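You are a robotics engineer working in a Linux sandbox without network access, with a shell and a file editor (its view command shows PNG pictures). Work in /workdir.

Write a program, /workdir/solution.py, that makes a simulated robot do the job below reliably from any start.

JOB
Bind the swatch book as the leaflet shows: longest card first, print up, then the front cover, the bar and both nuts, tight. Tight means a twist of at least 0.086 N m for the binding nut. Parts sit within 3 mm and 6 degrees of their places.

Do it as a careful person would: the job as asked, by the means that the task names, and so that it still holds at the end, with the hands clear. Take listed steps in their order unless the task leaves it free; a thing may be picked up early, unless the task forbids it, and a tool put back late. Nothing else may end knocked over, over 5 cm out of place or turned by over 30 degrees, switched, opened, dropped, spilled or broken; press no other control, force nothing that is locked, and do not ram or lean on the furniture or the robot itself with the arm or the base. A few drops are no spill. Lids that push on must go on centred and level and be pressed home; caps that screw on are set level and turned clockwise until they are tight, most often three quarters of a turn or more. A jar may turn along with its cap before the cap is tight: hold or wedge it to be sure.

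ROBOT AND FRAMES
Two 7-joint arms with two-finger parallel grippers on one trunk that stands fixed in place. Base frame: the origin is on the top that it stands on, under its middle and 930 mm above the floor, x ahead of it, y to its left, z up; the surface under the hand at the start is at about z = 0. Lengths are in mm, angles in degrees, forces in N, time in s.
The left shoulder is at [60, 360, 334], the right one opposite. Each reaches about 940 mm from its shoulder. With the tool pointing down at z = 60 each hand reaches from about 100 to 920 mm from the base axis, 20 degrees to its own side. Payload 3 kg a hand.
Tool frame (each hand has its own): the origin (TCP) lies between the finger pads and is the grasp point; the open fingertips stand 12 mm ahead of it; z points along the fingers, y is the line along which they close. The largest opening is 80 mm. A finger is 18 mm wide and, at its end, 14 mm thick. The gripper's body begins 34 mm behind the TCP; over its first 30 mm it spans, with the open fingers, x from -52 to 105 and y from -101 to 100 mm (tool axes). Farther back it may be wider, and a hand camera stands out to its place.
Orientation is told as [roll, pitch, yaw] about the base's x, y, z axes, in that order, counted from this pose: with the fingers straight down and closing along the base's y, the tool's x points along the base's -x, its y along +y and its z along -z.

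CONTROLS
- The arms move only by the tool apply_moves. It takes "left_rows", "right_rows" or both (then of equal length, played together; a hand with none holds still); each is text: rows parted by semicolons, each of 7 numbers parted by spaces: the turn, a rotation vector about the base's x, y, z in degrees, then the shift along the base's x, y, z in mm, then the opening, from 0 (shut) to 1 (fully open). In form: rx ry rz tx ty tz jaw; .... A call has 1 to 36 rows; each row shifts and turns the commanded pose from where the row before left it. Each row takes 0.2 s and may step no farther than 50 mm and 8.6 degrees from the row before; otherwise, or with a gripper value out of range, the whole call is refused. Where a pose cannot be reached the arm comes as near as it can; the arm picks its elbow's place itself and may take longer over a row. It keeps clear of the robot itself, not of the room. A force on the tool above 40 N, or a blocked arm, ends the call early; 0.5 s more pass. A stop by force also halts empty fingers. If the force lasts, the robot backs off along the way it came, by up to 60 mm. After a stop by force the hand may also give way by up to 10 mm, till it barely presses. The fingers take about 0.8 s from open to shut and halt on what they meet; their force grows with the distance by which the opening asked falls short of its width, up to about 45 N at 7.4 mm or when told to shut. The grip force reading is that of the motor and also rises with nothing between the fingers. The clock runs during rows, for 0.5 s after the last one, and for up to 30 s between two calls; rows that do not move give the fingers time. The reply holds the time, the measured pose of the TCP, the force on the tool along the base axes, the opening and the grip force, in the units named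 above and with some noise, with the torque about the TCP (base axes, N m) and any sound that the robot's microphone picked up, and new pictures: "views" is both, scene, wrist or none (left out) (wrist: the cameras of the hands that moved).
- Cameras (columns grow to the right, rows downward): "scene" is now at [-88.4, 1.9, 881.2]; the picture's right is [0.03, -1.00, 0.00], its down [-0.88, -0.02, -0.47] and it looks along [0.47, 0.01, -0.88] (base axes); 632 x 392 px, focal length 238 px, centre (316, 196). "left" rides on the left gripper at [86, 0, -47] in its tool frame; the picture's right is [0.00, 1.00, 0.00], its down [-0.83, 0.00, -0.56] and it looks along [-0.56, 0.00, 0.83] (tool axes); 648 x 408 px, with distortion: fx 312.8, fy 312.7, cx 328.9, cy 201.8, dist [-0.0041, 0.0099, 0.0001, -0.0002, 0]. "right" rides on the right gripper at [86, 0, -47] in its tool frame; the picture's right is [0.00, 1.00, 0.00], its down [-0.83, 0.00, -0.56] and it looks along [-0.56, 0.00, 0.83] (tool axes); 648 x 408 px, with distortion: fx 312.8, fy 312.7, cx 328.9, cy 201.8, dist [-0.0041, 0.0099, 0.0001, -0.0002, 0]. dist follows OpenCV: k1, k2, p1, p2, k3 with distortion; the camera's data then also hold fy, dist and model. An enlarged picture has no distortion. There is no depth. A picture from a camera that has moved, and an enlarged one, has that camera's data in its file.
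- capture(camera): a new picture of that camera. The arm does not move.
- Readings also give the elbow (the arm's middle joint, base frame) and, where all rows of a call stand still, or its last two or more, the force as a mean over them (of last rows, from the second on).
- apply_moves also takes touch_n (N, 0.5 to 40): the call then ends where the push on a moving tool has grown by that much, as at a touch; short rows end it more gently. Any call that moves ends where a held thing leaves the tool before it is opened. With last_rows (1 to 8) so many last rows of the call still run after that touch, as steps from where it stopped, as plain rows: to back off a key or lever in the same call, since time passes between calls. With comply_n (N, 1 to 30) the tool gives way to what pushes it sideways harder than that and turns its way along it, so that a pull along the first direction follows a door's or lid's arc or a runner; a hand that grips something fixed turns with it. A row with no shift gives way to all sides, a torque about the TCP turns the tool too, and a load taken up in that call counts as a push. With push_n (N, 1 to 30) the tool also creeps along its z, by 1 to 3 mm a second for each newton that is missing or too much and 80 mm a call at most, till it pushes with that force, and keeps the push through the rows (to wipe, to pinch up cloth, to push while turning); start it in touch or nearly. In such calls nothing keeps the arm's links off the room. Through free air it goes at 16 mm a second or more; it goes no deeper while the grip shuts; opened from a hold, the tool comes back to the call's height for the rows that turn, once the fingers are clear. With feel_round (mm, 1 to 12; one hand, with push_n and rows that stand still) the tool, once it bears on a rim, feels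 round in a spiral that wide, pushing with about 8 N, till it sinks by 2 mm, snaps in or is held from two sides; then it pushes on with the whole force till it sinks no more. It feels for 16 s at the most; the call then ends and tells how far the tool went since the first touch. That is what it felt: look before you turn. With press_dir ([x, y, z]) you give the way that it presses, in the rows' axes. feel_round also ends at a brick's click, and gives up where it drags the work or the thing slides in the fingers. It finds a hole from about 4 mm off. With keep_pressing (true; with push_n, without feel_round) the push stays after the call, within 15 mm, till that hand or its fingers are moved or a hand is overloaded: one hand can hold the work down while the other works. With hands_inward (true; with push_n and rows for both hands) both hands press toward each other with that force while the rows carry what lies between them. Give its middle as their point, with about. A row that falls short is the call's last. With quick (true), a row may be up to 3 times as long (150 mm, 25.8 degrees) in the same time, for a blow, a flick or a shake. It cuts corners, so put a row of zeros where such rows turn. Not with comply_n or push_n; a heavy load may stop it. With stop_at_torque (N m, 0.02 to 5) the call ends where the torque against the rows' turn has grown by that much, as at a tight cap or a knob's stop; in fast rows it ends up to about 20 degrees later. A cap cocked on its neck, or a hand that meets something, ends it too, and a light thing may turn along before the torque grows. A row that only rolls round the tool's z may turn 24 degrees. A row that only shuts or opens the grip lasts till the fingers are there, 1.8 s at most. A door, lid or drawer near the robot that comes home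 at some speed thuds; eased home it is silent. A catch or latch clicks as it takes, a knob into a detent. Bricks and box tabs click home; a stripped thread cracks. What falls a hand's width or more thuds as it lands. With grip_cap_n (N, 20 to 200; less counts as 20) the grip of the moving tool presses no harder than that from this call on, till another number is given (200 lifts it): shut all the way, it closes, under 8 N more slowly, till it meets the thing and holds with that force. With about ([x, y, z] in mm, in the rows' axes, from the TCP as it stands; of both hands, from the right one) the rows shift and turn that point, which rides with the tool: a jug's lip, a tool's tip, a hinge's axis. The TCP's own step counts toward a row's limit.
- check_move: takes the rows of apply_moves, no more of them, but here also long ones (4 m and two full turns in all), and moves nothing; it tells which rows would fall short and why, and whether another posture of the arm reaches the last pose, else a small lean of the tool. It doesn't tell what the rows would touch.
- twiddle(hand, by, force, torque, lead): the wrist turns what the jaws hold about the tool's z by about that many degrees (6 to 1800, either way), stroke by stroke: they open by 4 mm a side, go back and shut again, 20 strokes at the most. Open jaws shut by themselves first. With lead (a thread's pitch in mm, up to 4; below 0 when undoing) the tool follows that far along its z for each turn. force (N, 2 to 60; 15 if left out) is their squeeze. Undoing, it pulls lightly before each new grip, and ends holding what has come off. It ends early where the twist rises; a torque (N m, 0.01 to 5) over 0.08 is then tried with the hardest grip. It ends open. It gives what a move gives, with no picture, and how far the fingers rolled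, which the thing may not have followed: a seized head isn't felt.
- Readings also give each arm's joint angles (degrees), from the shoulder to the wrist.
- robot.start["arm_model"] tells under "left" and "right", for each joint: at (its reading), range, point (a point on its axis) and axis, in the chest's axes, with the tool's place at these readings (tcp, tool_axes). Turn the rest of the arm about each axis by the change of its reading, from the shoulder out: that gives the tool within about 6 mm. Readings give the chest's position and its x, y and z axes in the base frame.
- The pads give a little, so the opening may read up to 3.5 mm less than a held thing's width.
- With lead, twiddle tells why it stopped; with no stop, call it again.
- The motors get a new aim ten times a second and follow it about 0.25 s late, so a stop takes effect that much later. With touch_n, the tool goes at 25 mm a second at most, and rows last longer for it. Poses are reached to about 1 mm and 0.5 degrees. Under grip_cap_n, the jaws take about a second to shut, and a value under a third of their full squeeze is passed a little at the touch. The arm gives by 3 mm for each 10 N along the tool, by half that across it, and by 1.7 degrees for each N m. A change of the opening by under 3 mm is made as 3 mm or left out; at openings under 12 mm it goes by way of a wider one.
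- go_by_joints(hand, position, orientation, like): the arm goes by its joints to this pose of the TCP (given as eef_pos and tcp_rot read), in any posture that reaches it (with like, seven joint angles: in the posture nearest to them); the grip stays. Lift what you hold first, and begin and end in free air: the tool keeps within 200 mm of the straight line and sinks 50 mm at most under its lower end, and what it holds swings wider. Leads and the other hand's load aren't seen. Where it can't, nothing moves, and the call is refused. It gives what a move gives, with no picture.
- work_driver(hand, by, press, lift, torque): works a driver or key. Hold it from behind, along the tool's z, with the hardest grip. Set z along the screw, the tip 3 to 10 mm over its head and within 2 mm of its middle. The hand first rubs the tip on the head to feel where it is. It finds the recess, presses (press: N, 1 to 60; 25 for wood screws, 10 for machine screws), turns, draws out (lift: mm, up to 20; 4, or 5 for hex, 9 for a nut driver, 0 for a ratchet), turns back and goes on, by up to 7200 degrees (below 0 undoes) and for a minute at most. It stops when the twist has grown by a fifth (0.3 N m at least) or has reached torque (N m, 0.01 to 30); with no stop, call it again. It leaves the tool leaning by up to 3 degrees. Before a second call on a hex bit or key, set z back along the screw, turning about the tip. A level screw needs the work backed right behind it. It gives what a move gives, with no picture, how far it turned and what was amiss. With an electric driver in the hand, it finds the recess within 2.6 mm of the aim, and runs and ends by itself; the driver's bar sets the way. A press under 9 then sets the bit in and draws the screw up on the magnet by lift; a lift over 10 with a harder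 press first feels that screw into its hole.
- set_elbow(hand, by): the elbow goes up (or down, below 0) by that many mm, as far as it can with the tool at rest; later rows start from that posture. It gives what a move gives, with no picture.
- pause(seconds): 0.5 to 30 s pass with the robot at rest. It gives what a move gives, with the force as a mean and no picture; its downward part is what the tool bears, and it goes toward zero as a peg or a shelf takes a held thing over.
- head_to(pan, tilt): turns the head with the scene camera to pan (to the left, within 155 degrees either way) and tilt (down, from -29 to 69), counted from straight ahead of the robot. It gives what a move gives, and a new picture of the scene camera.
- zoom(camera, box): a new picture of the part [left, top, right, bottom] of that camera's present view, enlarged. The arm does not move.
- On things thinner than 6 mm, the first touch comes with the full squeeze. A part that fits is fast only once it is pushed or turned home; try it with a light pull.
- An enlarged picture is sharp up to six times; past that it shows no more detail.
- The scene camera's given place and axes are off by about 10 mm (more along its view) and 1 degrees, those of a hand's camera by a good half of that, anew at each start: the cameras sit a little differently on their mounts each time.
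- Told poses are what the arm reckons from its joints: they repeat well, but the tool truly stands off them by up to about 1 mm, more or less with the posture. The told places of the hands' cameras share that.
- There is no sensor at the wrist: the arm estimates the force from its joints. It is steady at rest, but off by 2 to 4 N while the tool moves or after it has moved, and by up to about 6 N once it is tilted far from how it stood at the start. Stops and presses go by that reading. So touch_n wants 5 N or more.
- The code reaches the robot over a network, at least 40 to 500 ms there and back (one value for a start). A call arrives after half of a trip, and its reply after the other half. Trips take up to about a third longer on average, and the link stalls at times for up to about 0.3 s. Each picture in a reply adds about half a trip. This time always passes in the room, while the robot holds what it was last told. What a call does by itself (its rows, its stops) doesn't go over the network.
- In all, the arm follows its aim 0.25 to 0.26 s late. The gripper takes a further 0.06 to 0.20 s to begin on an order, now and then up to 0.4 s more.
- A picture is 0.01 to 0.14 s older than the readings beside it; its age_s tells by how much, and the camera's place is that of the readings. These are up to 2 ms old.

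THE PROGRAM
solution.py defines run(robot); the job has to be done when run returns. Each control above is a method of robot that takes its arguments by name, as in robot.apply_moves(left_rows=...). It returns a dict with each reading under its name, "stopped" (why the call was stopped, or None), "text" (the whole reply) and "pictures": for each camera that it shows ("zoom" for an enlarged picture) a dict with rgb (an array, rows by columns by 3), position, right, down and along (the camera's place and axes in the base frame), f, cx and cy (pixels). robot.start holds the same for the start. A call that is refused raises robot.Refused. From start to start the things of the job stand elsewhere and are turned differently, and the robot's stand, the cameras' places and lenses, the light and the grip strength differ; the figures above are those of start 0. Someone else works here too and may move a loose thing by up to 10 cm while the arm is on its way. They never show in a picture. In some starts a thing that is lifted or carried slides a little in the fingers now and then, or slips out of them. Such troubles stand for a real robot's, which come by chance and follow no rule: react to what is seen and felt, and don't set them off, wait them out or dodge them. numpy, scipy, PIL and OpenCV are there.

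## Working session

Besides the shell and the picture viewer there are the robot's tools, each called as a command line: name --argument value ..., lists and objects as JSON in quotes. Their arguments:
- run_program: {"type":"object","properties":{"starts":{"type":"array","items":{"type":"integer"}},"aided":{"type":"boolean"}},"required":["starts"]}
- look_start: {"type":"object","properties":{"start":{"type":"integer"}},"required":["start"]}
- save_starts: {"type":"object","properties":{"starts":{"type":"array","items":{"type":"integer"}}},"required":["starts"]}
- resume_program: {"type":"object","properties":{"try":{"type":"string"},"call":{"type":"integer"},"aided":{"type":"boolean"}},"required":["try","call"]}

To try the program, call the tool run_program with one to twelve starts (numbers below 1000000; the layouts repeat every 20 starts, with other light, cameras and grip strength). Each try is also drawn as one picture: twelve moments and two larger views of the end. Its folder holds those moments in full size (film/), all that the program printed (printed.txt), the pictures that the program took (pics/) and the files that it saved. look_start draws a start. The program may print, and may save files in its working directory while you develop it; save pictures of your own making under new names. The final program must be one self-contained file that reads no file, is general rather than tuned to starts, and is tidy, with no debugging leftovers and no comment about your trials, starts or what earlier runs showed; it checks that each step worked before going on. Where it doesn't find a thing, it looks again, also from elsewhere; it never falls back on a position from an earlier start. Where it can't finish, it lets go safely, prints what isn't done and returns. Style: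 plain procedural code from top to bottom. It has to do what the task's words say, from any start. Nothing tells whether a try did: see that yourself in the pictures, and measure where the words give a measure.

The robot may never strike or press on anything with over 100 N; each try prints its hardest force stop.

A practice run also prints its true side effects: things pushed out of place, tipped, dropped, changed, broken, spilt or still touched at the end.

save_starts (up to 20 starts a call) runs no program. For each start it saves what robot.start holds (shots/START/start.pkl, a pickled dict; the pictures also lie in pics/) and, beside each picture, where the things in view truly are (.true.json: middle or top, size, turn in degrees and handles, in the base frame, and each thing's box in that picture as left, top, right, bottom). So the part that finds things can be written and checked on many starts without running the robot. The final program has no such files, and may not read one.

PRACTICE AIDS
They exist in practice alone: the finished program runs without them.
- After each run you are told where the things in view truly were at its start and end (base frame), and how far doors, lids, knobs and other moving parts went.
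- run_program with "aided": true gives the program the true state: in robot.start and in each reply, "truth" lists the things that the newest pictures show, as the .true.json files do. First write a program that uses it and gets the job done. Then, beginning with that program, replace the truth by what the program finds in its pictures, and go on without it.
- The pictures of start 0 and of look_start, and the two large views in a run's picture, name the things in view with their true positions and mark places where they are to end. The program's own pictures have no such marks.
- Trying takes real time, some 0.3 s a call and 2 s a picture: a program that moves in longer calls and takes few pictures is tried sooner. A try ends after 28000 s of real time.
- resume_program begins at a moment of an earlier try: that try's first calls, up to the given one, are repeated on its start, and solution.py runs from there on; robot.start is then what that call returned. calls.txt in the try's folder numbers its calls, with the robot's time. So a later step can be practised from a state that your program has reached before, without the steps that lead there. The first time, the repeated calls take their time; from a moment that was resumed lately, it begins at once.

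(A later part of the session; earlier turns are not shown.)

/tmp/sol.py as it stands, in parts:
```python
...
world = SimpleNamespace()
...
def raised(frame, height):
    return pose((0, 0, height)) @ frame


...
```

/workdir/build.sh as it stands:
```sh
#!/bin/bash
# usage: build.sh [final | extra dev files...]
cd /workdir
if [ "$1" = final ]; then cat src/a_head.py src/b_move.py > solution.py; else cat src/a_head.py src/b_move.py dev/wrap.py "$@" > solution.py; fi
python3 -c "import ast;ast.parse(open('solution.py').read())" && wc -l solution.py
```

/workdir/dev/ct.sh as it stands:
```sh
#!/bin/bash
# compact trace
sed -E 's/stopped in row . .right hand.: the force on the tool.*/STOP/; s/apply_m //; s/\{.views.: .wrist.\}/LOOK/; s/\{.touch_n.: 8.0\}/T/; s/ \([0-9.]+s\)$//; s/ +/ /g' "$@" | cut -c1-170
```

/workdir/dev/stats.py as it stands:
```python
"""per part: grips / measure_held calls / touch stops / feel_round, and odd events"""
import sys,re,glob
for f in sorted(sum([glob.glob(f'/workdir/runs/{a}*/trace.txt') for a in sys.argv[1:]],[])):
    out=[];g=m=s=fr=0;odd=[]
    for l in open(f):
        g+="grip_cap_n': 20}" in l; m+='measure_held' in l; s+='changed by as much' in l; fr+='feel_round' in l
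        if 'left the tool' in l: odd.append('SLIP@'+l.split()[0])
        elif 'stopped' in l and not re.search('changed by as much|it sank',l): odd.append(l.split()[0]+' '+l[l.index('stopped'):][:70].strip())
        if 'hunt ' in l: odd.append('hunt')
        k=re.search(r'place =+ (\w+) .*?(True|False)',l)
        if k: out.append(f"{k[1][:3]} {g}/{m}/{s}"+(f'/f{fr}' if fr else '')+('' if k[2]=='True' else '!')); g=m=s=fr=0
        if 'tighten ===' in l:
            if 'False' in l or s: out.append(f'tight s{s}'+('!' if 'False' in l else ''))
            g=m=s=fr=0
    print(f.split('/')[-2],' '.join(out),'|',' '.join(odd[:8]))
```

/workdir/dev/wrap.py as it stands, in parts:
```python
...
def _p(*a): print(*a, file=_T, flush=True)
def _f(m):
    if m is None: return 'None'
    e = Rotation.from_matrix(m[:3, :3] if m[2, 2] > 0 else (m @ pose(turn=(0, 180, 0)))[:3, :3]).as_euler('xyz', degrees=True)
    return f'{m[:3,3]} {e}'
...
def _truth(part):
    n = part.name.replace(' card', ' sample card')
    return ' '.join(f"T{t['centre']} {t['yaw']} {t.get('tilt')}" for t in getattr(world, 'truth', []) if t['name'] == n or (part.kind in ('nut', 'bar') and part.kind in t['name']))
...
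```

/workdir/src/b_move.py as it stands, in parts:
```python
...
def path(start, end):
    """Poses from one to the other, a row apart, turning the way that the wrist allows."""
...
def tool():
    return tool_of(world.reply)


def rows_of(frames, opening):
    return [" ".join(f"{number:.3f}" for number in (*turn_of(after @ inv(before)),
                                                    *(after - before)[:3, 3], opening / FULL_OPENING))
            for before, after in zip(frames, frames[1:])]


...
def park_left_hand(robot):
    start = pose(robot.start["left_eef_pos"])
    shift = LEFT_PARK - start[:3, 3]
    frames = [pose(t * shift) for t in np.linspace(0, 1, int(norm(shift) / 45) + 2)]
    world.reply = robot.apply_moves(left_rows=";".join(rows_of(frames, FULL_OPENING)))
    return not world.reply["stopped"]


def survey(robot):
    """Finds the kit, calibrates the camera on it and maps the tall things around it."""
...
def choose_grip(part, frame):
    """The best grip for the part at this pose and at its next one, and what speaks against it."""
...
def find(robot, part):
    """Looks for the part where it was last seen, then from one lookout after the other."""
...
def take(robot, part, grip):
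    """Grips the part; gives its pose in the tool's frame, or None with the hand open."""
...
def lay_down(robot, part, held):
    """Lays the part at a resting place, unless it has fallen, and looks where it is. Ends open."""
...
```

run_program --starts '[103,129,120,121,122,124,125,126,127,130]' --aided true

```text
start 103: the program ran to its end; ended at 825 s after 252 calls; force stops 0; side effects: none; picture: runs/023_start103/film.png
truly, at the start (base frame, mm): back cover middle [325.0, 5.0, 34.0], turned -90.0 degrees; red sample card middle [435.0, -107.0, 21.0], turned -90.0 degrees; blue sample card middle [310.0, 195.0, 21.0], turned -90.0 degrees; green sample card middle [305.0, -185.0, 21.0], turned -90.0 degrees; white sample card middle [450.0, 117.0, 21.0], turned -90.0 degrees; purple sample card middle [295.0, 117.0, 21.0], turned -90.0 degrees; orange sample card middle [460.0, -185.0, 21.0], turned -90.0 degrees; yellow sample card middle [465.0, 195.0, 21.0], turned -90.0 degrees; front cover middle [280.0, -107.0, 21.0], turned -90.0 degrees; binding bar middle [450.0, 5.0, 15.0], turned 0.0 degrees; binding nut middle [505.0, 33.0, 17.0], turned -90.0 degrees; binding nut middle [505.0, -23.0, 17.0], turned -90.0 degrees; printed sheet middle [555.0, 509.0, 113.0], its own corners [[750.0, 316.0, 113.0], [658.0, 764.0, 113.0], [359.0, 702.0, 113.0], [452.0, 255.0, 113.0]], 100% lying open; printed sheet middle [555.0, 513.0, 114.0], its own corners [[749.0, 318.0, 114.0], [660.0, 766.0, 114.0], [361.0, 707.0, 114.0], [450.0, 259.0, 114.0]], 100% lying open; printed sheet middle [555.0, 516.0, 115.0], its own corners [[750.0, 322.0, 115.0], [659.0, 770.0, 114.0], [360.0, 710.0, 114.0], [451.0, 262.0, 114.0]], 100% lying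 open; printed sheet middle [555.0, 519.0, 115.0], its own corners [[748.0, 324.0, 115.0], [661.0, 773.0, 115.0], [361.0, 714.0, 115.0], [449.0, 266.0, 115.0]], 100% lying open
truly, at the end (base frame, mm): back cover middle [325.0, 5.0, 34.0], turned -90.0 degrees; red sample card middle [330.0, 5.0, 16.0], turned -90.0 degrees; blue sample card middle [334.0, 4.0, 19.0], turned -89.0 degrees; green sample card middle [339.0, 5.0, 22.0], turned -90.0 degrees; white sample card middle [345.0, 5.0, 25.0], turned -90.0 degrees; purple sample card middle [349.0, 5.0, 28.0], turned -90.0 degrees; orange sample card middle [355.0, 5.0, 31.0], turned -89.0 degrees; yellow sample card middle [359.0, 5.0, 34.0], turned -89.0 degrees; front cover middle [364.0, 5.0, 37.0], turned -90.0 degrees; binding bar middle [372.0, 5.0, 43.0], turned 91.0 degrees; binding nut middle [348.0, 5.0, 53.0], turned -113.0 degrees; binding nut middle [396.0, 5.0, 53.0], turned -111.0 degrees; beige work board middle [375.0, 5.0, 10.0], turned -90.0 degrees; printed sheet middle [555.0, 539.0, 118.0], its own corners [[750.0, 345.0, 118.0], [659.0, 793.0, 118.0], [360.0, 732.0, 118.0], [451.0, 285.0, 118.0]], 100% lying open; printed sheet middle [555.0, 536.0, 118.0], its own corners [[748.0, 341.0, 118.0], [661.0, 789.0, 118.0], [361.0, 731.0, 118.0], [449.0, 282.0, 118.0]], 100% lying open; printed sheet middle [555.0, 532.0, 117.0], its own corners [[750.0, 338.0, 117.0], [659.0, 786.0, 117.0], [360.0, 726.0, 117.0], [451.0, 278.0, 117.0]], 100% lying open
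The book is bound and both nuts are tight.
calls 252 time 825.2

start 129: the program ran to its end; ended at 785 s after 262 calls; force stops 0; side effects: none; picture: runs/023_start129/film.png
truly, at the start (base frame, mm): back cover middle [275.0, 55.0, 34.0], turned -90.0 degrees; red sample card middle [385.0, -57.0, 21.0], turned -90.0 degrees; blue sample card middle [260.0, 245.0, 21.0], turned -90.0 degrees; green sample card middle [255.0, -135.0, 21.0], turned -90.0 degrees; white sample card middle [400.0, 167.0, 21.0], turned -90.0 degrees; purple sample card middle [245.0, 167.0, 21.0], turned -90.0 degrees; orange sample card middle [410.0, -135.0, 21.0], turned -90.0 degrees; yellow sample card middle [415.0, 245.0, 21.0], turned -90.0 degrees; front cover middle [230.0, -57.0, 21.0], turned -90.0 degrees; binding bar middle [400.0, 55.0, 15.0], turned 0.0 degrees; binding nut middle [455.0, 83.0, 17.0], turned -90.0 degrees; binding nut middle [471.0, 15.0, 17.0], turned -77.0 degrees; printed sheet middle [505.0, 559.0, 113.0], its own corners [[701.0, 366.0, 113.0], [608.0, 814.0, 113.0], [309.0, 752.0, 113.0], [402.0, 304.0, 113.0]], 100% lying open; printed sheet middle [505.0, 562.0, 114.0], its own corners [[699.0, 368.0, 114.0], [610.0, 816.0, 114.0], [311.0, 757.0, 114.0], [400.0, 309.0, 114.0]], 100% lying open; printed sheet middle [505.0, 566.0, 115.0], its own corners [[700.0, 372.0, 115.0], [609.0, 820.0, 114.0], [310.0, 760.0, 114.0], [401.0, 312.0, 114.0]], 100% lying open; printed sheet bundle middle [506.0, 559.0, 102.0], turned 101.0 degrees
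truly, at the end (base frame, mm): back cover middle [275.0, 55.0, 34.0], turned -90.0 degrees; red sample card middle [279.0, 55.0, 16.0], turned -90.0 degrees; blue sample card middle [284.0, 54.0, 19.0], turned -89.0 degrees; green sample card middle [290.0, 55.0, 22.0], turned -90.0 degrees; white sample card middle [294.0, 55.0, 25.0], turned -90.0 degrees; purple sample card middle [300.0, 56.0, 28.0], turned -90.0 degrees; orange sample card middle [305.0, 55.0, 31.0], turned -90.0 degrees; yellow sample card middle [310.0, 55.0, 34.0], turned -90.0 degrees; front cover middle [315.0, 55.0, 37.0], turned -89.0 degrees; binding bar middle [322.0, 55.0, 43.0], turned 91.0 degrees; binding nut middle [298.0, 55.0, 53.0], turned -114.0 degrees; binding nut middle [346.0, 55.0, 53.0], turned -93.0 degrees; beige work board middle [325.0, 55.0, 10.0], turned -90.0 degrees; printed sheet middle [505.0, 589.0, 118.0], its own corners [[700.0, 395.0, 118.0], [609.0, 843.0, 118.0], [310.0, 782.0, 118.0], [401.0, 334.0, 118.0]], 100% lying open; printed sheet middle [505.0, 585.0, 118.0], its own corners [[698.0, 390.0, 118.0], [611.0, 839.0, 118.0], [312.0, 781.0, 118.0], [399.0, 332.0, 118.0]], 100% lying open; printed sheet middle [505.0, 582.0, 117.0], its own corners [[700.0, 388.0, 117.0], [609.0, 836.0, 117.0], [310.0, 776.0, 117.0], [401.0, 328.0, 117.0]], 100% lying open
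The book is bound and both nuts are tight.
calls 262 time 785.4

start 120: the program ran to its end; ended at 798 s after 253 calls; force stops 0; side effects: none; picture: runs/023_start120/film.png
truly, at the start (base frame, mm): back cover middle [325.0, 5.0, 34.0], turned -90.0 degrees; red sample card middle [435.0, -107.0, 21.0], turned -90.0 degrees; blue sample card middle [310.0, 195.0, 21.0], turned -90.0 degrees; green sample card middle [305.0, -185.0, 21.0], turned -90.0 degrees; white sample card middle [450.0, 117.0, 21.0], turned -90.0 degrees; purple sample card middle [295.0, 117.0, 21.0], turned -90.0 degrees; orange sample card middle [460.0, -185.0, 21.0], turned -90.0 degrees; yellow sample card middle [465.0, 195.0, 21.0], turned -90.0 degrees; front cover middle [280.0, -107.0, 21.0], turned -90.0 degrees; binding bar middle [450.0, 5.0, 15.0], turned 0.0 degrees; binding nut middle [505.0, 33.0, 17.0], turned -90.0 degrees; binding nut middle [488.0, -5.0, 17.0], turned 88.0 degrees; sponge middle [510.0, -310.0, 16.0]; outsize tag pack middle [390.0, -300.0, 18.0], turned 174.0 degrees; swatch book leaflet middle [672.0, -15.0, 133.0], turned -94.0 degrees; beige work board middle [375.0, 5.0, 10.0], turned -90.0 degrees
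truly, at the end (base frame, mm): back cover middle [325.0, 5.0, 34.0], turned -90.0 degrees; red sample card middle [330.0, 5.0, 16.0], turned -90.0 degrees; blue sample card middle [335.0, 5.0, 19.0], turned -90.0 degrees; green sample card middle [340.0, 5.0, 22.0], turned -90.0 degrees; white sample card middle [345.0, 4.0, 25.0], turned -90.0 degrees; purple sample card middle [350.0, 5.0, 28.0], turned -89.0 degrees; orange sample card middle [355.0, 4.0, 31.0], turned -90.0 degrees; yellow sample card middle [360.0, 5.0, 34.0], turned -90.0 degrees; front cover middle [365.0, 5.0, 37.0], turned -90.0 degrees; binding bar middle [372.0, 5.0, 43.0], turned 90.0 degrees; binding nut middle [348.0, 5.0, 53.0], turned -114.0 degrees; binding nut middle [396.0, 5.0, 53.0], turned 65.0 degrees; beige work board middle [375.0, 5.0, 10.0], turned -90.0 degrees; printed sheet middle [555.0, 539.0, 118.0], its own corners [[750.0, 345.0, 118.0], [659.0, 793.0, 118.0], [360.0, 732.0, 118.0], [451.0, 284.0, 118.0]], 100% lying open; printed sheet middle [555.0, 535.0, 118.0], its own corners [[748.0, 340.0, 118.0], [661.0, 789.0, 118.0], [362.0, 731.0, 118.0], [449.0, 282.0, 118.0]], 100% lying open; printed sheet middle [555.0, 532.0, 117.0], its own corners [[750.0, 338.0, 117.0], [659.0, 786.0, 117.0], [360.0, 726.0, 117.0], [451.0, 278.0, 117.0]], 100% lying open
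The book is bound and both nuts are tight.
calls 253 time 798.3

start 121: the program ran to its end; ended at 899 s after 271 calls; force stops 0; side effects: none; picture: runs/023_start121/film.png
truly, at the start (base frame, mm): back cover middle [325.0, -45.0, 34.0], turned -90.0 degrees; red sample card middle [435.0, -157.0, 21.0], turned -90.0 degrees; blue sample card middle [310.0, 145.0, 21.0], turned -90.0 degrees; green sample card middle [305.0, -235.0, 21.0], turned -90.0 degrees; white sample card middle [450.0, 67.0, 21.0], turned -90.0 degrees; purple sample card middle [295.0, 67.0, 21.0], turned -90.0 degrees; orange sample card middle [460.0, -235.0, 21.0], turned -90.0 degrees; yellow sample card middle [465.0, 145.0, 21.0], turned -90.0 degrees; front cover middle [280.0, -157.0, 21.0], turned -90.0 degrees; binding bar middle [450.0, -45.0, 15.0], turned 0.0 degrees; binding nut middle [505.0, -17.0, 17.0], turned -90.0 degrees; binding nut middle [505.0, -73.0, 17.0], turned -90.0 degrees; swatch book leaflet middle [679.0, -34.0, 133.0], turned -90.0 degrees; outsize tag pack middle [390.0, -350.0, 18.0], turned 174.0 degrees; sponge middle [510.0, -360.0, 16.0]; rubber stamp middle [280.0, -340.0, 39.0], turned -90.0 degrees
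truly, at the end (base frame, mm): back cover middle [325.0, -45.0, 34.0], turned -90.0 degrees; red sample card middle [330.0, -46.0, 16.0], turned -90.0 degrees; blue sample card middle [335.0, -45.0, 19.0], turned -90.0 degrees; green sample card middle [340.0, -45.0, 22.0], turned -90.0 degrees; white sample card middle [345.0, -45.0, 25.0], turned -90.0 degrees; purple sample card middle [350.0, -45.0, 28.0], turned -90.0 degrees; orange sample card middle [355.0, -46.0, 31.0], turned -90.0 degrees; yellow sample card middle [360.0, -45.0, 34.0], turned -90.0 degrees; front cover middle [365.0, -45.0, 37.0], turned -90.0 degrees; binding bar middle [372.0, -45.0, 43.0], turned 90.0 degrees; binding nut middle [396.0, -45.0, 53.0], turned -112.0 degrees; binding nut middle [348.0, -45.0, 53.0], turned -109.0 degrees; beige work board middle [375.0, -45.0, 10.0], turned -90.0 degrees; printed sheet middle [555.0, 489.0, 118.0], its own corners [[750.0, 295.0, 118.0], [659.0, 743.0, 118.0], [360.0, 682.0, 118.0], [451.0, 234.0, 118.0]], 100% lying open; printed sheet middle [555.0, 485.0, 118.0], its own corners [[748.0, 290.0, 118.0], [661.0, 739.0, 118.0], [362.0, 681.0, 118.0], [449.0, 232.0, 118.0]], 100% lying open; printed sheet middle [555.0, 482.0, 117.0], its own corners [[750.0, 288.0, 117.0], [659.0, 736.0, 117.0], [360.0, 676.0, 117.0], [451.0, 228.0, 117.0]], 100% lying open
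The book is bound and both nuts are tight.
calls 271 time 899.2

start 122: the program ran to its end; ended at 786 s after 262 calls; force stops 0; side effects: none; picture: runs/023_start122/film.png
truly, at the start (base frame, mm): back cover middle [325.0, 5.0, 34.0], turned -90.0 degrees; red sample card middle [435.0, -107.0, 21.0], turned -90.0 degrees; blue sample card middle [310.0, 195.0, 21.0], turned -90.0 degrees; green sample card middle [305.0, -185.0, 21.0], turned -90.0 degrees; white sample card middle [450.0, 117.0, 21.0], turned -90.0 degrees; purple sample card middle [295.0, 117.0, 21.0], turned -90.0 degrees; orange sample card middle [460.0, -185.0, 21.0], turned -90.0 degrees; yellow sample card middle [465.0, 195.0, 21.0], turned -90.0 degrees; front cover middle [280.0, -107.0, 21.0], turned -90.0 degrees; binding bar middle [450.0, 5.0, 15.0], turned 0.0 degrees; binding nut middle [525.0, 33.0, 17.0], turned -70.0 degrees; binding nut middle [505.0, -23.0, 17.0], turned -90.0 degrees; sponge middle [510.0, -310.0, 16.0]; swatch book leaflet middle [684.0, -1.0, 133.0], turned -92.0 degrees; outsize tag pack middle [390.0, -300.0, 18.0], turned 174.0 degrees; job card middle [670.0, -320.0, 0.0], its own corners [[708.0, -383.0, 0.0], [708.0, -256.0, 0.0], [632.0, -256.0, 0.0], [632.0, -383.0, 0.0]], 100% lying open
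truly, at the end (base frame, mm): back cover middle [325.0, 5.0, 34.0], turned -90.0 degrees; red sample card middle [329.0, 5.0, 16.0], turned -90.0 degrees; blue sample card middle [335.0, 5.0, 19.0], turned -89.0 degrees; green sample card middle [340.0, 6.0, 22.0], turned -90.0 degrees; white sample card middle [345.0, 5.0, 25.0], turned -89.0 degrees; purple sample card middle [349.0, 5.0, 28.0], turned -90.0 degrees; orange sample card middle [354.0, 6.0, 31.0], turned -90.0 degrees; yellow sample card middle [359.0, 6.0, 34.0], turned -90.0 degrees; front cover middle [365.0, 5.0, 37.0], turned -90.0 degrees; binding bar middle [371.0, 5.0, 43.0], turned 91.0 degrees; binding nut middle [348.0, 5.0, 53.0], turned -92.0 degrees; binding nut middle [396.0, 6.0, 53.0], turned -114.0 degrees; beige work board middle [375.0, 5.0, 10.0], turned -90.0 degrees; printed sheet middle [555.0, 539.0, 118.0], its own corners [[750.0, 345.0, 118.0], [659.0, 793.0, 118.0], [360.0, 732.0, 118.0], [451.0, 285.0, 118.0]], 100% lying open; printed sheet middle [555.0, 536.0, 118.0], its own corners [[748.0, 341.0, 118.0], [661.0, 789.0, 118.0], [361.0, 731.0, 118.0], [449.0, 282.0, 118.0]], 100% lying open; printed sheet middle [555.0, 532.0, 117.0], its own corners [[750.0, 338.0, 117.0], [659.0, 786.0, 117.0], [360.0, 726.0, 117.0], [451.0, 278.0, 117.0]], 100% lying open
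The book is bound and both nuts are tight.
calls 262 time 786.4

start 124: the program ran to its end; ended at 738 s after 250 calls; force stops 0; side effects: none; picture: runs/023_start124/film.png
truly, at the start (base frame, mm): back cover middle [325.0, 55.0, 34.0], turned -90.0 degrees; red sample card middle [435.0, -57.0, 21.0], turned -90.0 degrees; blue sample card middle [310.0, 245.0, 21.0], turned -90.0 degrees; green sample card middle [305.0, -135.0, 21.0], turned -90.0 degrees; white sample card middle [450.0, 167.0, 21.0], turned -90.0 degrees; purple sample card middle [295.0, 167.0, 21.0], turned -90.0 degrees; orange sample card middle [460.0, -135.0, 21.0], turned -90.0 degrees; yellow sample card middle [465.0, 245.0, 21.0], turned -90.0 degrees; front cover middle [280.0, -57.0, 21.0], turned -90.0 degrees; binding bar middle [450.0, 55.0, 15.0], turned 0.0 degrees; binding nut middle [523.0, 75.0, 17.0], turned 78.0 degrees; binding nut middle [505.0, 27.0, 17.0], turned -90.0 degrees; printed sheet middle [555.0, 559.0, 113.0], its own corners [[751.0, 366.0, 113.0], [658.0, 814.0, 113.0], [359.0, 752.0, 113.0], [452.0, 304.0, 113.0]], 100% lying open; printed sheet middle [555.0, 562.0, 114.0], its own corners [[749.0, 368.0, 114.0], [660.0, 816.0, 114.0], [361.0, 757.0, 114.0], [450.0, 309.0, 114.0]], 100% lying open; printed sheet middle [555.0, 566.0, 115.0], its own corners [[750.0, 372.0, 115.0], [659.0, 820.0, 114.0], [360.0, 760.0, 114.0], [451.0, 312.0, 114.0]], 100% lying open; printed sheet middle [555.0, 569.0, 115.0], its own corners [[748.0, 374.0, 115.0], [661.0, 822.0, 115.0], [362.0, 764.0, 115.0], [449.0, 315.0, 115.0]], 100% lying open
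truly, at the end (base frame, mm): back cover middle [325.0, 55.0, 34.0], turned -90.0 degrees; red sample card middle [330.0, 55.0, 16.0], turned -90.0 degrees; blue sample card middle [335.0, 55.0, 19.0], turned -90.0 degrees; green sample card middle [341.0, 55.0, 22.0], turned -90.0 degrees; white sample card middle [346.0, 55.0, 25.0], turned -90.0 degrees; purple sample card middle [351.0, 55.0, 28.0], turned -90.0 degrees; orange sample card middle [355.0, 55.0, 31.0], turned -90.0 degrees; yellow sample card middle [360.0, 55.0, 34.0], turned -90.0 degrees; front cover middle [366.0, 55.0, 37.0], turned -90.0 degrees; binding bar middle [373.0, 55.0, 43.0], turned 90.0 degrees; binding nut middle [348.0, 55.0, 53.0], turned 58.0 degrees; binding nut middle [396.0, 55.0, 53.0], turned -109.0 degrees; beige work board middle [375.0, 55.0, 10.0], turned -90.0 degrees; printed sheet middle [555.0, 589.0, 118.0], its own corners [[750.0, 395.0, 118.0], [659.0, 843.0, 118.0], [360.0, 782.0, 118.0], [451.0, 334.0, 118.0]], 100% lying open; printed sheet middle [555.0, 585.0, 118.0], its own corners [[748.0, 390.0, 118.0], [661.0, 839.0, 118.0], [362.0, 781.0, 118.0], [449.0, 332.0, 118.0]], 100% lying open; printed sheet middle [555.0, 582.0, 117.0], its own corners [[750.0, 388.0, 117.0], [659.0, 836.0, 117.0], [360.0, 776.0, 117.0], [451.0, 328.0, 117.0]], 100% lying open
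The book is bound and both nuts are tight.
calls 250 time 737.6

start 125: the program ran to its end; ended at 778 s after 264 calls; force stops 0; side effects: none; picture: runs/023_start125/film.png
truly, at the start (base frame, mm): back cover middle [325.0, -45.0, 34.0], turned -90.0 degrees; red sample card middle [435.0, -157.0, 21.0], turned -90.0 degrees; blue sample card middle [310.0, 145.0, 21.0], turned -90.0 degrees; green sample card middle [305.0, -235.0, 21.0], turned -90.0 degrees; white sample card middle [450.0, 67.0, 21.0], turned -90.0 degrees; purple sample card middle [295.0, 67.0, 21.0], turned -90.0 degrees; orange sample card middle [460.0, -235.0, 21.0], turned -90.0 degrees; yellow sample card middle [465.0, 145.0, 21.0], turned -90.0 degrees; front cover middle [280.0, -157.0, 21.0], turned -90.0 degrees; binding bar middle [450.0, -45.0, 15.0], turned 0.0 degrees; binding nut middle [505.0, -1.0, 17.0], turned 113.0 degrees; binding nut middle [505.0, -73.0, 17.0], turned -90.0 degrees; swatch book leaflet middle [669.0, -45.0, 133.0], turned -92.0 degrees; sponge middle [510.0, -360.0, 16.0]; outsize tag pack middle [390.0, -350.0, 18.0], turned 174.0 degrees; printed sheet middle [555.0, 459.0, 113.0], its own corners [[751.0, 266.0, 113.0], [658.0, 714.0, 113.0], [359.0, 652.0, 113.0], [452.0, 204.0, 113.0]], 100% lying open
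truly, at the end (base frame, mm): back cover middle [326.0, -46.0, 34.0], turned -90.0 degrees; red sample card middle [331.0, -46.0, 16.0], turned -90.0 degrees; blue sample card middle [336.0, -46.0, 19.0], turned -90.0 degrees; green sample card middle [340.0, -46.0, 22.0], turned -90.0 degrees; white sample card middle [345.0, -46.0, 25.0], turned -90.0 degrees; purple sample card middle [351.0, -46.0, 28.0], turned -90.0 degrees; orange sample card middle [355.0, -46.0, 31.0], turned -90.0 degrees; yellow sample card middle [361.0, -46.0, 34.0], turned -90.0 degrees; front cover middle [366.0, -46.0, 37.0], turned -90.0 degrees; binding bar middle [373.0, -45.0, 43.0], turned 91.0 degrees; binding nut middle [397.0, -45.0, 53.0], turned 94.0 degrees; binding nut middle [349.0, -45.0, 53.0], turned -109.0 degrees; beige work board middle [376.0, -45.0, 10.0], turned -90.0 degrees; printed sheet middle [555.0, 489.0, 118.0], its own corners [[750.0, 295.0, 118.0], [659.0, 743.0, 118.0], [360.0, 682.0, 118.0], [451.0, 234.0, 118.0]], 100% lying open; printed sheet middle [555.0, 485.0, 118.0], its own corners [[748.0, 290.0, 118.0], [661.0, 739.0, 118.0], [362.0, 681.0, 118.0], [449.0, 232.0, 118.0]], 100% lying open; printed sheet middle [555.0, 482.0, 117.0], its own corners [[750.0, 288.0, 117.0], [659.0, 736.0, 117.0], [360.0, 676.0, 117.0], [451.0, 228.0, 117.0]], 100% lying open
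The book is bound and both nuts are tight.
calls 264 time 777.8

start 126: the program ran to its end; ended at 800 s after 253 calls; force stops 0; side effects: none; picture: runs/023_start126/film.png
truly, at the start (base frame, mm): back cover middle [325.0, 5.0, 34.0], turned -90.0 degrees; red sample card middle [435.0, -107.0, 21.0], turned -90.0 degrees; blue sample card middle [310.0, 195.0, 21.0], turned -90.0 degrees; green sample card middle [305.0, -185.0, 21.0], turned -90.0 degrees; white sample card middle [450.0, 117.0, 21.0], turned -90.0 degrees; purple sample card middle [295.0, 117.0, 21.0], turned -90.0 degrees; orange sample card middle [460.0, -185.0, 21.0], turned -90.0 degrees; yellow sample card middle [465.0, 195.0, 21.0], turned -90.0 degrees; front cover middle [280.0, -107.0, 21.0], turned -90.0 degrees; binding bar middle [450.0, 5.0, 15.0], turned 0.0 degrees; binding nut middle [505.0, 33.0, 17.0], turned -90.0 degrees; binding nut middle [486.0, -33.0, 17.0], turned -174.0 degrees; sponge middle [510.0, -310.0, 16.0]; swatch book leaflet middle [664.0, 9.0, 133.0], turned -93.0 degrees; outsize tag pack middle [390.0, -300.0, 18.0], turned 174.0 degrees; job card middle [670.0, -320.0, 0.0], its own corners [[708.0, -383.0, 0.0], [708.0, -256.0, 0.0], [632.0, -256.0, 0.0], [632.0, -383.0, 0.0]], 100% lying open
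truly, at the end (base frame, mm): back cover middle [324.0, 5.0, 34.0], turned -90.0 degrees; red sample card middle [329.0, 5.0, 16.0], turned -90.0 degrees; blue sample card middle [334.0, 5.0, 19.0], turned -90.0 degrees; green sample card middle [338.0, 5.0, 22.0], turned -90.0 degrees; white sample card middle [343.0, 5.0, 25.0], turned -90.0 degrees; purple sample card middle [348.0, 5.0, 28.0], turned -90.0 degrees; orange sample card middle [353.0, 5.0, 31.0], turned -90.0 degrees; yellow sample card middle [358.0, 5.0, 34.0], turned -89.0 degrees; front cover middle [364.0, 5.0, 37.0], turned -89.0 degrees; binding bar middle [371.0, 5.0, 43.0], turned 91.0 degrees; binding nut middle [395.0, 6.0, 53.0], turned -118.0 degrees; binding nut middle [347.0, 5.0, 53.0], turned 157.0 degrees; beige work board middle [374.0, 5.0, 10.0], turned -90.0 degrees; printed sheet middle [555.0, 539.0, 118.0], its own corners [[750.0, 345.0, 118.0], [659.0, 793.0, 118.0], [360.0, 732.0, 118.0], [451.0, 285.0, 118.0]], 100% lying open; printed sheet middle [555.0, 536.0, 118.0], its own corners [[748.0, 341.0, 118.0], [661.0, 789.0, 118.0], [361.0, 731.0, 118.0], [449.0, 282.0, 118.0]], 100% lying open; printed sheet middle [555.0, 532.0, 117.0], its own corners [[750.0, 338.0, 117.0], [659.0, 786.0, 117.0], [360.0, 726.0, 117.0], [451.0, 278.0, 117.0]], 100% lying open
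The book is bound and both nuts are tight.
calls 253 time 800.1

start 127: the program ran to its end; ended at 774 s after 255 calls; force stops 0; side effects: none; picture: runs/023_start127/film.png
truly, at the start (base frame, mm): back cover middle [325.0, 5.0, 34.0], turned -90.0 degrees; red sample card middle [435.0, -107.0, 21.0], turned -90.0 degrees; blue sample card middle [310.0, 195.0, 21.0], turned -90.0 degrees; green sample card middle [305.0, -185.0, 21.0], turned -90.0 degrees; white sample card middle [450.0, 117.0, 21.0], turned -90.0 degrees; purple sample card middle [295.0, 117.0, 21.0], turned -90.0 degrees; orange sample card middle [460.0, -185.0, 21.0], turned -90.0 degrees; yellow sample card middle [465.0, 195.0, 21.0], turned -90.0 degrees; front cover middle [280.0, -107.0, 21.0], turned -90.0 degrees; binding bar middle [458.0, 24.0, 15.0], turned 159.0 degrees; binding nut middle [505.0, 33.0, 17.0], turned -90.0 degrees; binding nut middle [514.0, -14.0, 17.0], turned 77.0 degrees; sponge middle [510.0, -310.0, 16.0]; printed sheet middle [555.0, 509.0, 113.0], its own corners [[751.0, 316.0, 113.0], [658.0, 764.0, 113.0], [359.0, 702.0, 113.0], [452.0, 254.0, 113.0]], 100% lying open; printed sheet middle [555.0, 512.0, 114.0], its own corners [[749.0, 318.0, 114.0], [660.0, 766.0, 114.0], [361.0, 707.0, 114.0], [450.0, 259.0, 114.0]], 100% lying open; printed sheet middle [555.0, 516.0, 115.0], its own corners [[750.0, 322.0, 115.0], [659.0, 770.0, 114.0], [360.0, 710.0, 114.0], [451.0, 262.0, 114.0]], 100% lying open
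truly, at the end (base frame, mm): back cover middle [326.0, 4.0, 34.0], turned -90.0 degrees; red sample card middle [330.0, 4.0, 16.0], turned -90.0 degrees; blue sample card middle [335.0, 4.0, 19.0], turned -90.0 degrees; green sample card middle [340.0, 5.0, 22.0], turned -90.0 degrees; white sample card middle [346.0, 5.0, 25.0], turned -90.0 degrees; purple sample card middle [350.0, 5.0, 28.0], turned -90.0 degrees; orange sample card middle [356.0, 5.0, 31.0], turned -90.0 degrees; yellow sample card middle [361.0, 4.0, 34.0], turned -91.0 degrees; front cover middle [366.0, 5.0, 37.0], turned -90.0 degrees; binding bar middle [373.0, 4.0, 43.0], turned -90.0 degrees; binding nut middle [349.0, 5.0, 53.0], turned -110.0 degrees; binding nut middle [397.0, 5.0, 53.0], turned 60.0 degrees; beige work board middle [375.0, 5.0, 10.0], turned -90.0 degrees; printed sheet middle [555.0, 539.0, 118.0], its own corners [[750.0, 345.0, 118.0], [659.0, 793.0, 118.0], [360.0, 732.0, 118.0], [451.0, 284.0, 118.0]], 100% lying open; printed sheet middle [555.0, 535.0, 118.0], its own corners [[748.0, 340.0, 118.0], [661.0, 789.0, 118.0], [362.0, 731.0, 118.0], [449.0, 282.0, 118.0]], 100% lying open; printed sheet middle [555.0, 532.0, 117.0], its own corners [[750.0, 338.0, 117.0], [659.0, 786.0, 117.0], [360.0, 726.0, 117.0], [451.0, 278.0, 117.0]], 100% lying open
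The book is bound and both nuts are tight.
calls 255 time 773.7

start 130: the program ran to its end; ended at 759 s after 257 calls; force stops 0; side effects: none; picture: runs/023_start130/film.png
truly, at the start (base frame, mm): back cover middle [325.0, 5.0, 34.0], turned -90.0 degrees; red sample card middle [435.0, -107.0, 21.0], turned -90.0 degrees; blue sample card middle [310.0, 195.0, 21.0], turned -90.0 degrees; green sample card middle [305.0, -185.0, 21.0], turned -90.0 degrees; white sample card middle [450.0, 117.0, 21.0], turned -90.0 degrees; purple sample card middle [295.0, 117.0, 21.0], turned -90.0 degrees; orange sample card middle [460.0, -185.0, 21.0], turned -90.0 degrees; yellow sample card middle [465.0, 195.0, 21.0], turned -90.0 degrees; front cover middle [280.0, -107.0, 21.0], turned -90.0 degrees; binding bar middle [450.0, 5.0, 15.0], turned 0.0 degrees; binding nut middle [505.0, 33.0, 17.0], turned -90.0 degrees; binding nut middle [505.0, -23.0, 17.0], turned -90.0 degrees; sponge middle [510.0, -310.0, 16.0]; outsize tag pack middle [390.0, -300.0, 18.0], turned 174.0 degrees; rubber stamp middle [280.0, -290.0, 39.0], turned -90.0 degrees; job card middle [670.0, -320.0, 0.0], its own corners [[708.0, -384.0, 0.0], [708.0, -256.0, 0.0], [632.0, -256.0, 0.0], [632.0, -384.0, 0.0]], 100% lying open
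truly, at the end (base frame, mm): back cover middle [325.0, 5.0, 34.0], turned -90.0 degrees; red sample card middle [330.0, 5.0, 16.0], turned -90.0 degrees; blue sample card middle [335.0, 5.0, 19.0], turned -90.0 degrees; green sample card middle [340.0, 5.0, 22.0], turned -90.0 degrees; white sample card middle [345.0, 5.0, 25.0], turned -90.0 degrees; purple sample card middle [350.0, 5.0, 28.0], turned -90.0 degrees; orange sample card middle [355.0, 5.0, 31.0], turned -90.0 degrees; yellow sample card middle [360.0, 6.0, 34.0], turned -90.0 degrees; front cover middle [365.0, 6.0, 37.0], turned -90.0 degrees; binding bar middle [372.0, 5.0, 43.0], turned 90.0 degrees; binding nut middle [396.0, 5.0, 53.0], turned -115.0 degrees; binding nut middle [348.0, 5.0, 53.0], turned -117.0 degrees; beige work board middle [375.0, 5.0, 10.0], turned -90.0 degrees; printed sheet middle [555.0, 539.0, 118.0], its own corners [[750.0, 345.0, 118.0], [659.0, 793.0, 118.0], [360.0, 732.0, 118.0], [451.0, 284.0, 118.0]], 100% lying open; printed sheet middle [555.0, 535.0, 118.0], its own corners [[748.0, 340.0, 118.0], [661.0, 789.0, 118.0], [362.0, 731.0, 118.0], [449.0, 282.0, 118.0]], 100% lying open; printed sheet middle [555.0, 532.0, 117.0], its own corners [[750.0, 338.0, 117.0], [659.0, 786.0, 117.0], [360.0, 726.0, 117.0], [451.0, 278.0, 117.0]], 100% lying open
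The book is bound and both nuts are tight.
calls 257 time 759.5
```

```bash
cd /workdir && python3 dev/stats.py 023; grep -h "torque\|twist" runs/023_start121/trace.txt | dev/ct.sh | cut -c1-150 | head -12
```

```text
023_start103 red 1/3/1 blu 1/3/1 gre 1/3/0 whi 1/3/1 pur 1/3/0 ora 1/3/0 yel 2/4/0 fro 1/3/1 bar 1/3/1 out 1/2/0 inn 1/2/0 | hunt
023_start120 red 1/3/0 blu 1/3/0 gre 1/3/0 whi 1/3/1 pur 1/3/0 ora 1/3/0 yel 2/4/0 fro 1/3/1 bar 1/3/0 out 1/2/0 inn 1/2/0 | hunt hunt
023_start121 red 1/3/0 blu 1/3/0 gre 1/4/1 whi 1/3/0 pur 1/3/1 ora 1/3/0 yel 3/5/0 fro 1/3/1 bar 1/3/2 out 1/2/0 inn 1/2/1 | SLIP@#127 hunt hunt hunt
023_start122 red 1/3/1 blu 1/3/2/f1 gre 1/3/1 whi 1/3/0 pur 1/3/0 ora 1/3/1 yel 3/5/0 fro 1/3/0 bar 1/3/0 out 1/2/0 inn 1/2/0 | SLIP@#128 hunt hunt
023_start124 red 1/3/0 blu 1/3/0 gre 1/3/0 whi 1/3/0 pur 1/3/0 ora 1/3/0 yel 2/4/1 fro 1/3/1/f1 bar 1/3/0 out 1/2/0 inn 1/2/0 | hunt
023_start125 red 1/7/3/f1 blu 1/3/0 gre 1/3/0 whi 1/3/0 pur 1/3/0 ora 1/3/2/f1 yel 2/4/2 fro 1/3/0 bar 1/3/1 out 1/2/0 inn 1/2/0 | hunt
023_start126 red 1/3/0 blu 1/3/0 gre 1/3/1 whi 1/3/0 pur 1/3/2/f1 ora 1/3/0 yel 2/4/2/f1 fro 1/3/0 bar 1/3/1 out 1/2/0 inn 1/2/0 | hunt
023_start127 red 1/3/2 blu 1/3/2/f1 gre 1/3/0 whi 1/3/0 pur 1/3/2 ora 1/3/0 yel 2/4/0 fro 1/4/0 bar 1/3/0 out 1/2/1 inn 1/2/0 | hunt
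023_start129 red 1/3/1 blu 1/4/0 gre 1/3/2 whi 1/3/0 pur 1/4/1 ora 1/3/2/f1 yel 2/4/1 fro 1/3/1/f1 bar 1/4/0 out 1/2/0 inn 1/2/0 | hunt
023_start130 red 1/3/1 blu 1/3/1 gre 1/3/3/f1 whi 1/3/1 pur 1/3/2 ora 1/3/0 yel 2/4/0 fro 1/3/0 bar 1/3/2/f1 out 1/2/0 inn 1/2/0 | hunt
#215 499.6 twiddle {'by': 1800, 'force': 40, 'torque': 0.16, 'lead': 0.8} [396.5, -45.7, 63.4] [0.1, -0.2, -100.9] F [-0.1, 1.7, -1.4] w 31.3 ['finger
#219 570.7 twiddle {'by': 1800, 'force': 40, 'torque': 0.16, 'lead': 0.8} [396.3, -45.7, 61.5] [-0.5, -0.3, -100.6] F [2.4, 1.8, -0.5] w 31.0 ['finger
#223 605.0 twiddle {'by': 1800, 'force': 40, 'torque': 0.16, 'lead': 0.8} [395.9, -46.2, 61.3] [0.2, 0.3, 63.7] F [0.6, 2.8, 0.5] w 31.0 the twist at 
#244 707.9 twiddle {'by': 1800, 'force': 40, 'torque': 0.16, 'lead': 0.8} [348.3, -45.7, 62.3] [-0.4, -0.4, -100.6] F [-1.1, 2.2, -1.1] w 31.3 ['finge
#248 780.0 twiddle {'by': 1800, 'force': 40, 'torque': 0.16, 'lead': 0.8} [347.9, -45.9, 61.3] [-0.1, -0.6, -100.8] F [0.7, 3.9, 0.5] w 31.0 ['fingers
#252 814.0 twiddle {'by': 1800, 'force': 40, 'torque': 0.16, 'lead': 0.8} [348.1, -45.1, 60.3] [0.2, -0.2, 60.6] F [-0.7, 3.0, 2.4] w 31.0 the twist a
#258 846.9 twiddle {'by': 1800, 'force': 40, 'torque': 0.16, 'lead': 0.8} [396.1, -45.8, 61.1] [-0.2, -0.3, -69.4] F [1.2, 1.7, -0.6] w 31.0 the twist
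#264 870.1 twiddle {'by': 1800, 'force': 40, 'torque': 0.16, 'lead': 0.8} [348.5, -45.6, 61.2] [0.0, -0.1, -5.8] F [2.8, 3.9, 0.9] w 29.9 the twist at
```

```bash
cd /workdir && for r in 121 122 124; do echo == $r; awk '/place =+ orange/{f=1} /place =+ yellow/{f=0} f' runs/023_start$r/trace.txt | dev/ct.sh | cut -c1-150 | sed -n '2,26p' | grep -v "LOOK\|choose"; done
```

```text
== 121
#122 247.3 27 [423.7, 145.7, 90.4] [0.1, 20.1, 179.8] F [-0.4, 3.5, 1.1] w 60.3 
 track yellow card [464.9 144.8 21.1] [ 0. -0. 0.1] T[465.0, 145.0, 21.0] -90.0 0
#124 252.7 2 T [422.4, 144.7, 25.7] [0.0, 20.0, -180.0] F [1.5, 1.7, 0.8] w 60.3 
 track yellow card [464.8 144.8 21.4] [-0. 0. 0.1] T[465.0, 145.0, 21.0] -90.0 0
#126 255.8 1 {'grip_cap_n': 20} [422.6, 144.6, 25.7] [-0.1, 20.0, -180.0] F [1.4, 1.5, 0.4] w 47.3 
#127 258.0 2 T [422.2, 145.3, 62.6] [-0.1, 20.0, -180.0] F [0.7, 2.9, 0.0] w 31.6 stopped in row 2 (right hand): the held thing left the tool; the com
 measure_held None
#129 260.8 1 [422.2, 145.2, 62.5] [-0.1, 20.0, 180.0] F [1.1, 2.9, -0.6] w 60.0 
#130 267.3 27 [463.0, 145.1, 150.3] [0.1, 15.1, -0.1] F [-0.2, 2.3, -0.7] w 60.0 
 hunt yellow card [463.4 143.9 21.6] [-0. -0. 0.3] T[463.0, 144.0, 21.0] -90.0 0
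 lay_down LAID yellow card [463.4 143.9 21.6] [-0. -0. 0.3]
#132 276.7 26 [422.0, 143.2, 89.9] [0.1, 20.0, 180.0] F [1.4, 3.4, -0.2] w 60.0 
 track yellow card [462.9 143.7 21.1] [ 0. -0.1 0.4] T[463.0, 144.0, 21.0] -90.0 0
#134 282.3 2 T [421.6, 143.3, 25.8] [-0.3, 20.0, -179.7] F [0.6, 3.1, 4.9] w 60.0 
 track yellow card [462.8 143.8 21.3] [-0.1 -0.1 0.3] T[463.0, 144.0, 21.0] -90.0 0
== 122
#123 207.6 27 [421.7, 194.9, 90.7] [0.2, 20.1, 180.0] F [-0.8, 1.4, -0.3] w 60.0 
 track yellow card [464.3 195.6 21.1] [-0. -0. 0.1] T[465.0, 195.0, 21.0] -90.0 0
#125 212.5 2 T [422.1, 195.7, 26.3] [-0.1, 20.2, -179.8] F [-1.3, 1.3, 1.2] w 60.0 
 track yellow card [464.5 195.5 21.2] [-0. 0.1 -0. ] T[465.0, 195.0, 21.0] -90.0 0
#127 215.1 1 {'grip_cap_n': 20} [422.3, 195.4, 26.3] [0.0, 20.2, -179.9] F [-1.7, 0.9, 0.0] w 47.3 
#128 216.7 2 T [422.0, 195.5, 57.0] [-0.1, 20.2, -179.8] F [0.4, 2.4, -0.1] w 37.6 stopped in row 2 (right hand): the held thing left the tool; the co
 measure_held None
#130 219.0 1 [422.1, 195.7, 56.8] [-0.2, 20.2, -179.8] F [1.0, 2.4, -0.2] w 59.9 
#131 225.2 27 [462.8, 195.9, 150.7] [0.2, 15.2, -0.4] F [-0.5, 2.1, -0.9] w 59.9 
 hunt yellow card [463.9 195.4 21.4] [ 0. -0. -0.] T[464.0, 195.0, 21.0] -90.0 0
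 lay_down LAID yellow card [463.9 195.4 21.4] [ 0. -0. -0.]
#133 233.8 26 [422.1, 195.8, 90.2] [-0.2, 19.8, 179.7] F [0.7, 1.4, 0.9] w 59.9 
 track yellow card [463.9 195.1 21. ] [ 0. -0. -0.] T[464.0, 195.0, 21.0] -90.0 0
#135 238.6 2 T [421.5, 195.4, 26.2] [0.1, 20.3, -179.7] F [1.0, 1.7, 0.4] w 59.9 
 track yellow card [463.6 195.1 21. ] [-0. 0. -0.] T[464.0, 195.0, 21.0] -90.0 0
== 124
#118 194.0 25 [423.6, 243.5, 91.0] [0.2, 20.0, -179.7] F [-2.1, -0.8, -0.9] w 60.2 
 track yellow card [464.8 244.9 21.3] [-0. -0. 0.1] T[465.0, 245.0, 21.0] -90.0 0
#120 198.9 2 T [422.6, 244.0, 25.6] [-0.2, 19.9, -179.9] F [-0.8, -1.5, -1.5] w 60.2 
 track yellow card [465. 244.9 21.4] [-0. -0. 0.1] T[465.0, 245.0, 21.0] -90.0 0
#122 201.1 1 {'grip_cap_n': 20} [422.6, 244.0, 25.5] [-0.2, 19.9, -179.9] F [-0.9, -1.5, -1.5] w 47.5 
#123 203.7 2 T [422.3, 244.7, 76.1] [-0.2, 19.9, -179.9] F [-0.4, 0.3, -3.0] w 47.5 
#124 204.9 3 [408.6, 165.2, 74.7] [-0.3, 19.9, -179.9] F [0.3, -0.1, 0.5] w 47.5 
 measure_held [-54.6 -0. 4.4] [ -0.3 19.8 179.2]
#126 208.4 2 T [408.1, 166.4, 26.8] [-0.3, 19.9, 179.1] F [-0.7, -1.2, -1.4] w 47.5 
#127 209.3 1 [408.1, 166.4, 26.7] [-0.2, 19.9, 179.1] F [-0.7, -1.5, -1.3] w 60.5 
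#128 215.6 28 [451.6, 167.1, 151.1] [-0.2, 15.0, 0.0] F [0.9, 0.3, -0.8] w 60.5 
 hunt yellow card [450.3 166. 21.5] [ 0. -0. -0.2] T[451.0, 166.0, 21.0] -90.0 0
 lay_down LAID yellow card [450.3 166. 21.5] [ 0. -0. -0.2]
#130 219.9 5 [472.7, 166.1, 88.7] [0.1, 0.1, -0.4] F [0.6, -0.2, -1.8] w 60.5 
 track yellow card [450.9 166.1 21.2] [ 0. -0.1 -0.2] T[451.0, 166.0, 21.0] -90.0 0
#132 224.7 2 T [473.1, 165.4, 25.0] [0.1, -0.1, -0.1] F [-0.2, -0.8, -0.8] w 60.5 
```

```bash
cd /workdir && cat > dev/nutdrops.py <<'EOF'
# practice only: lets each nut fall during the lift, again and again
def bind(robot):
    park_left_hand(robot) and survey(robot)
    rng = np.random.default_rng(int(robot.start['pictures']['right']['rgb'].sum() % 1000))
    for part in world.parts[-2:]:
        for k in range(9):
            if not find(robot, part):
                _p('LOST', part.name); break
            grip, cost = choose_grip(part, part.pose)
            held = take(robot, part, grip)
            if held is None:
                _p('NOGRIP'); continue
            h = rng.uniform(20, 57)
            frames = path(tool(), raised(tool(), h))
            rows = rows_of(frames, 0) + ['0 0 0 0 0 4 0.33', '0 0 0 0 0 4 0.33']
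            robot.apply_moves(right_rows=';'.join(rows))
            world.reply = robot.apply_moves(right_rows='0 0 0 0 0 0 0.15', views='wrist')
            lay_down(robot, part, held)
            _p('FELL', f'{h:.0f}', _f(part.pose), _truth(part))
EOF
./build.sh dev/nutdrops.py
```

```text
1161 solution.py
```

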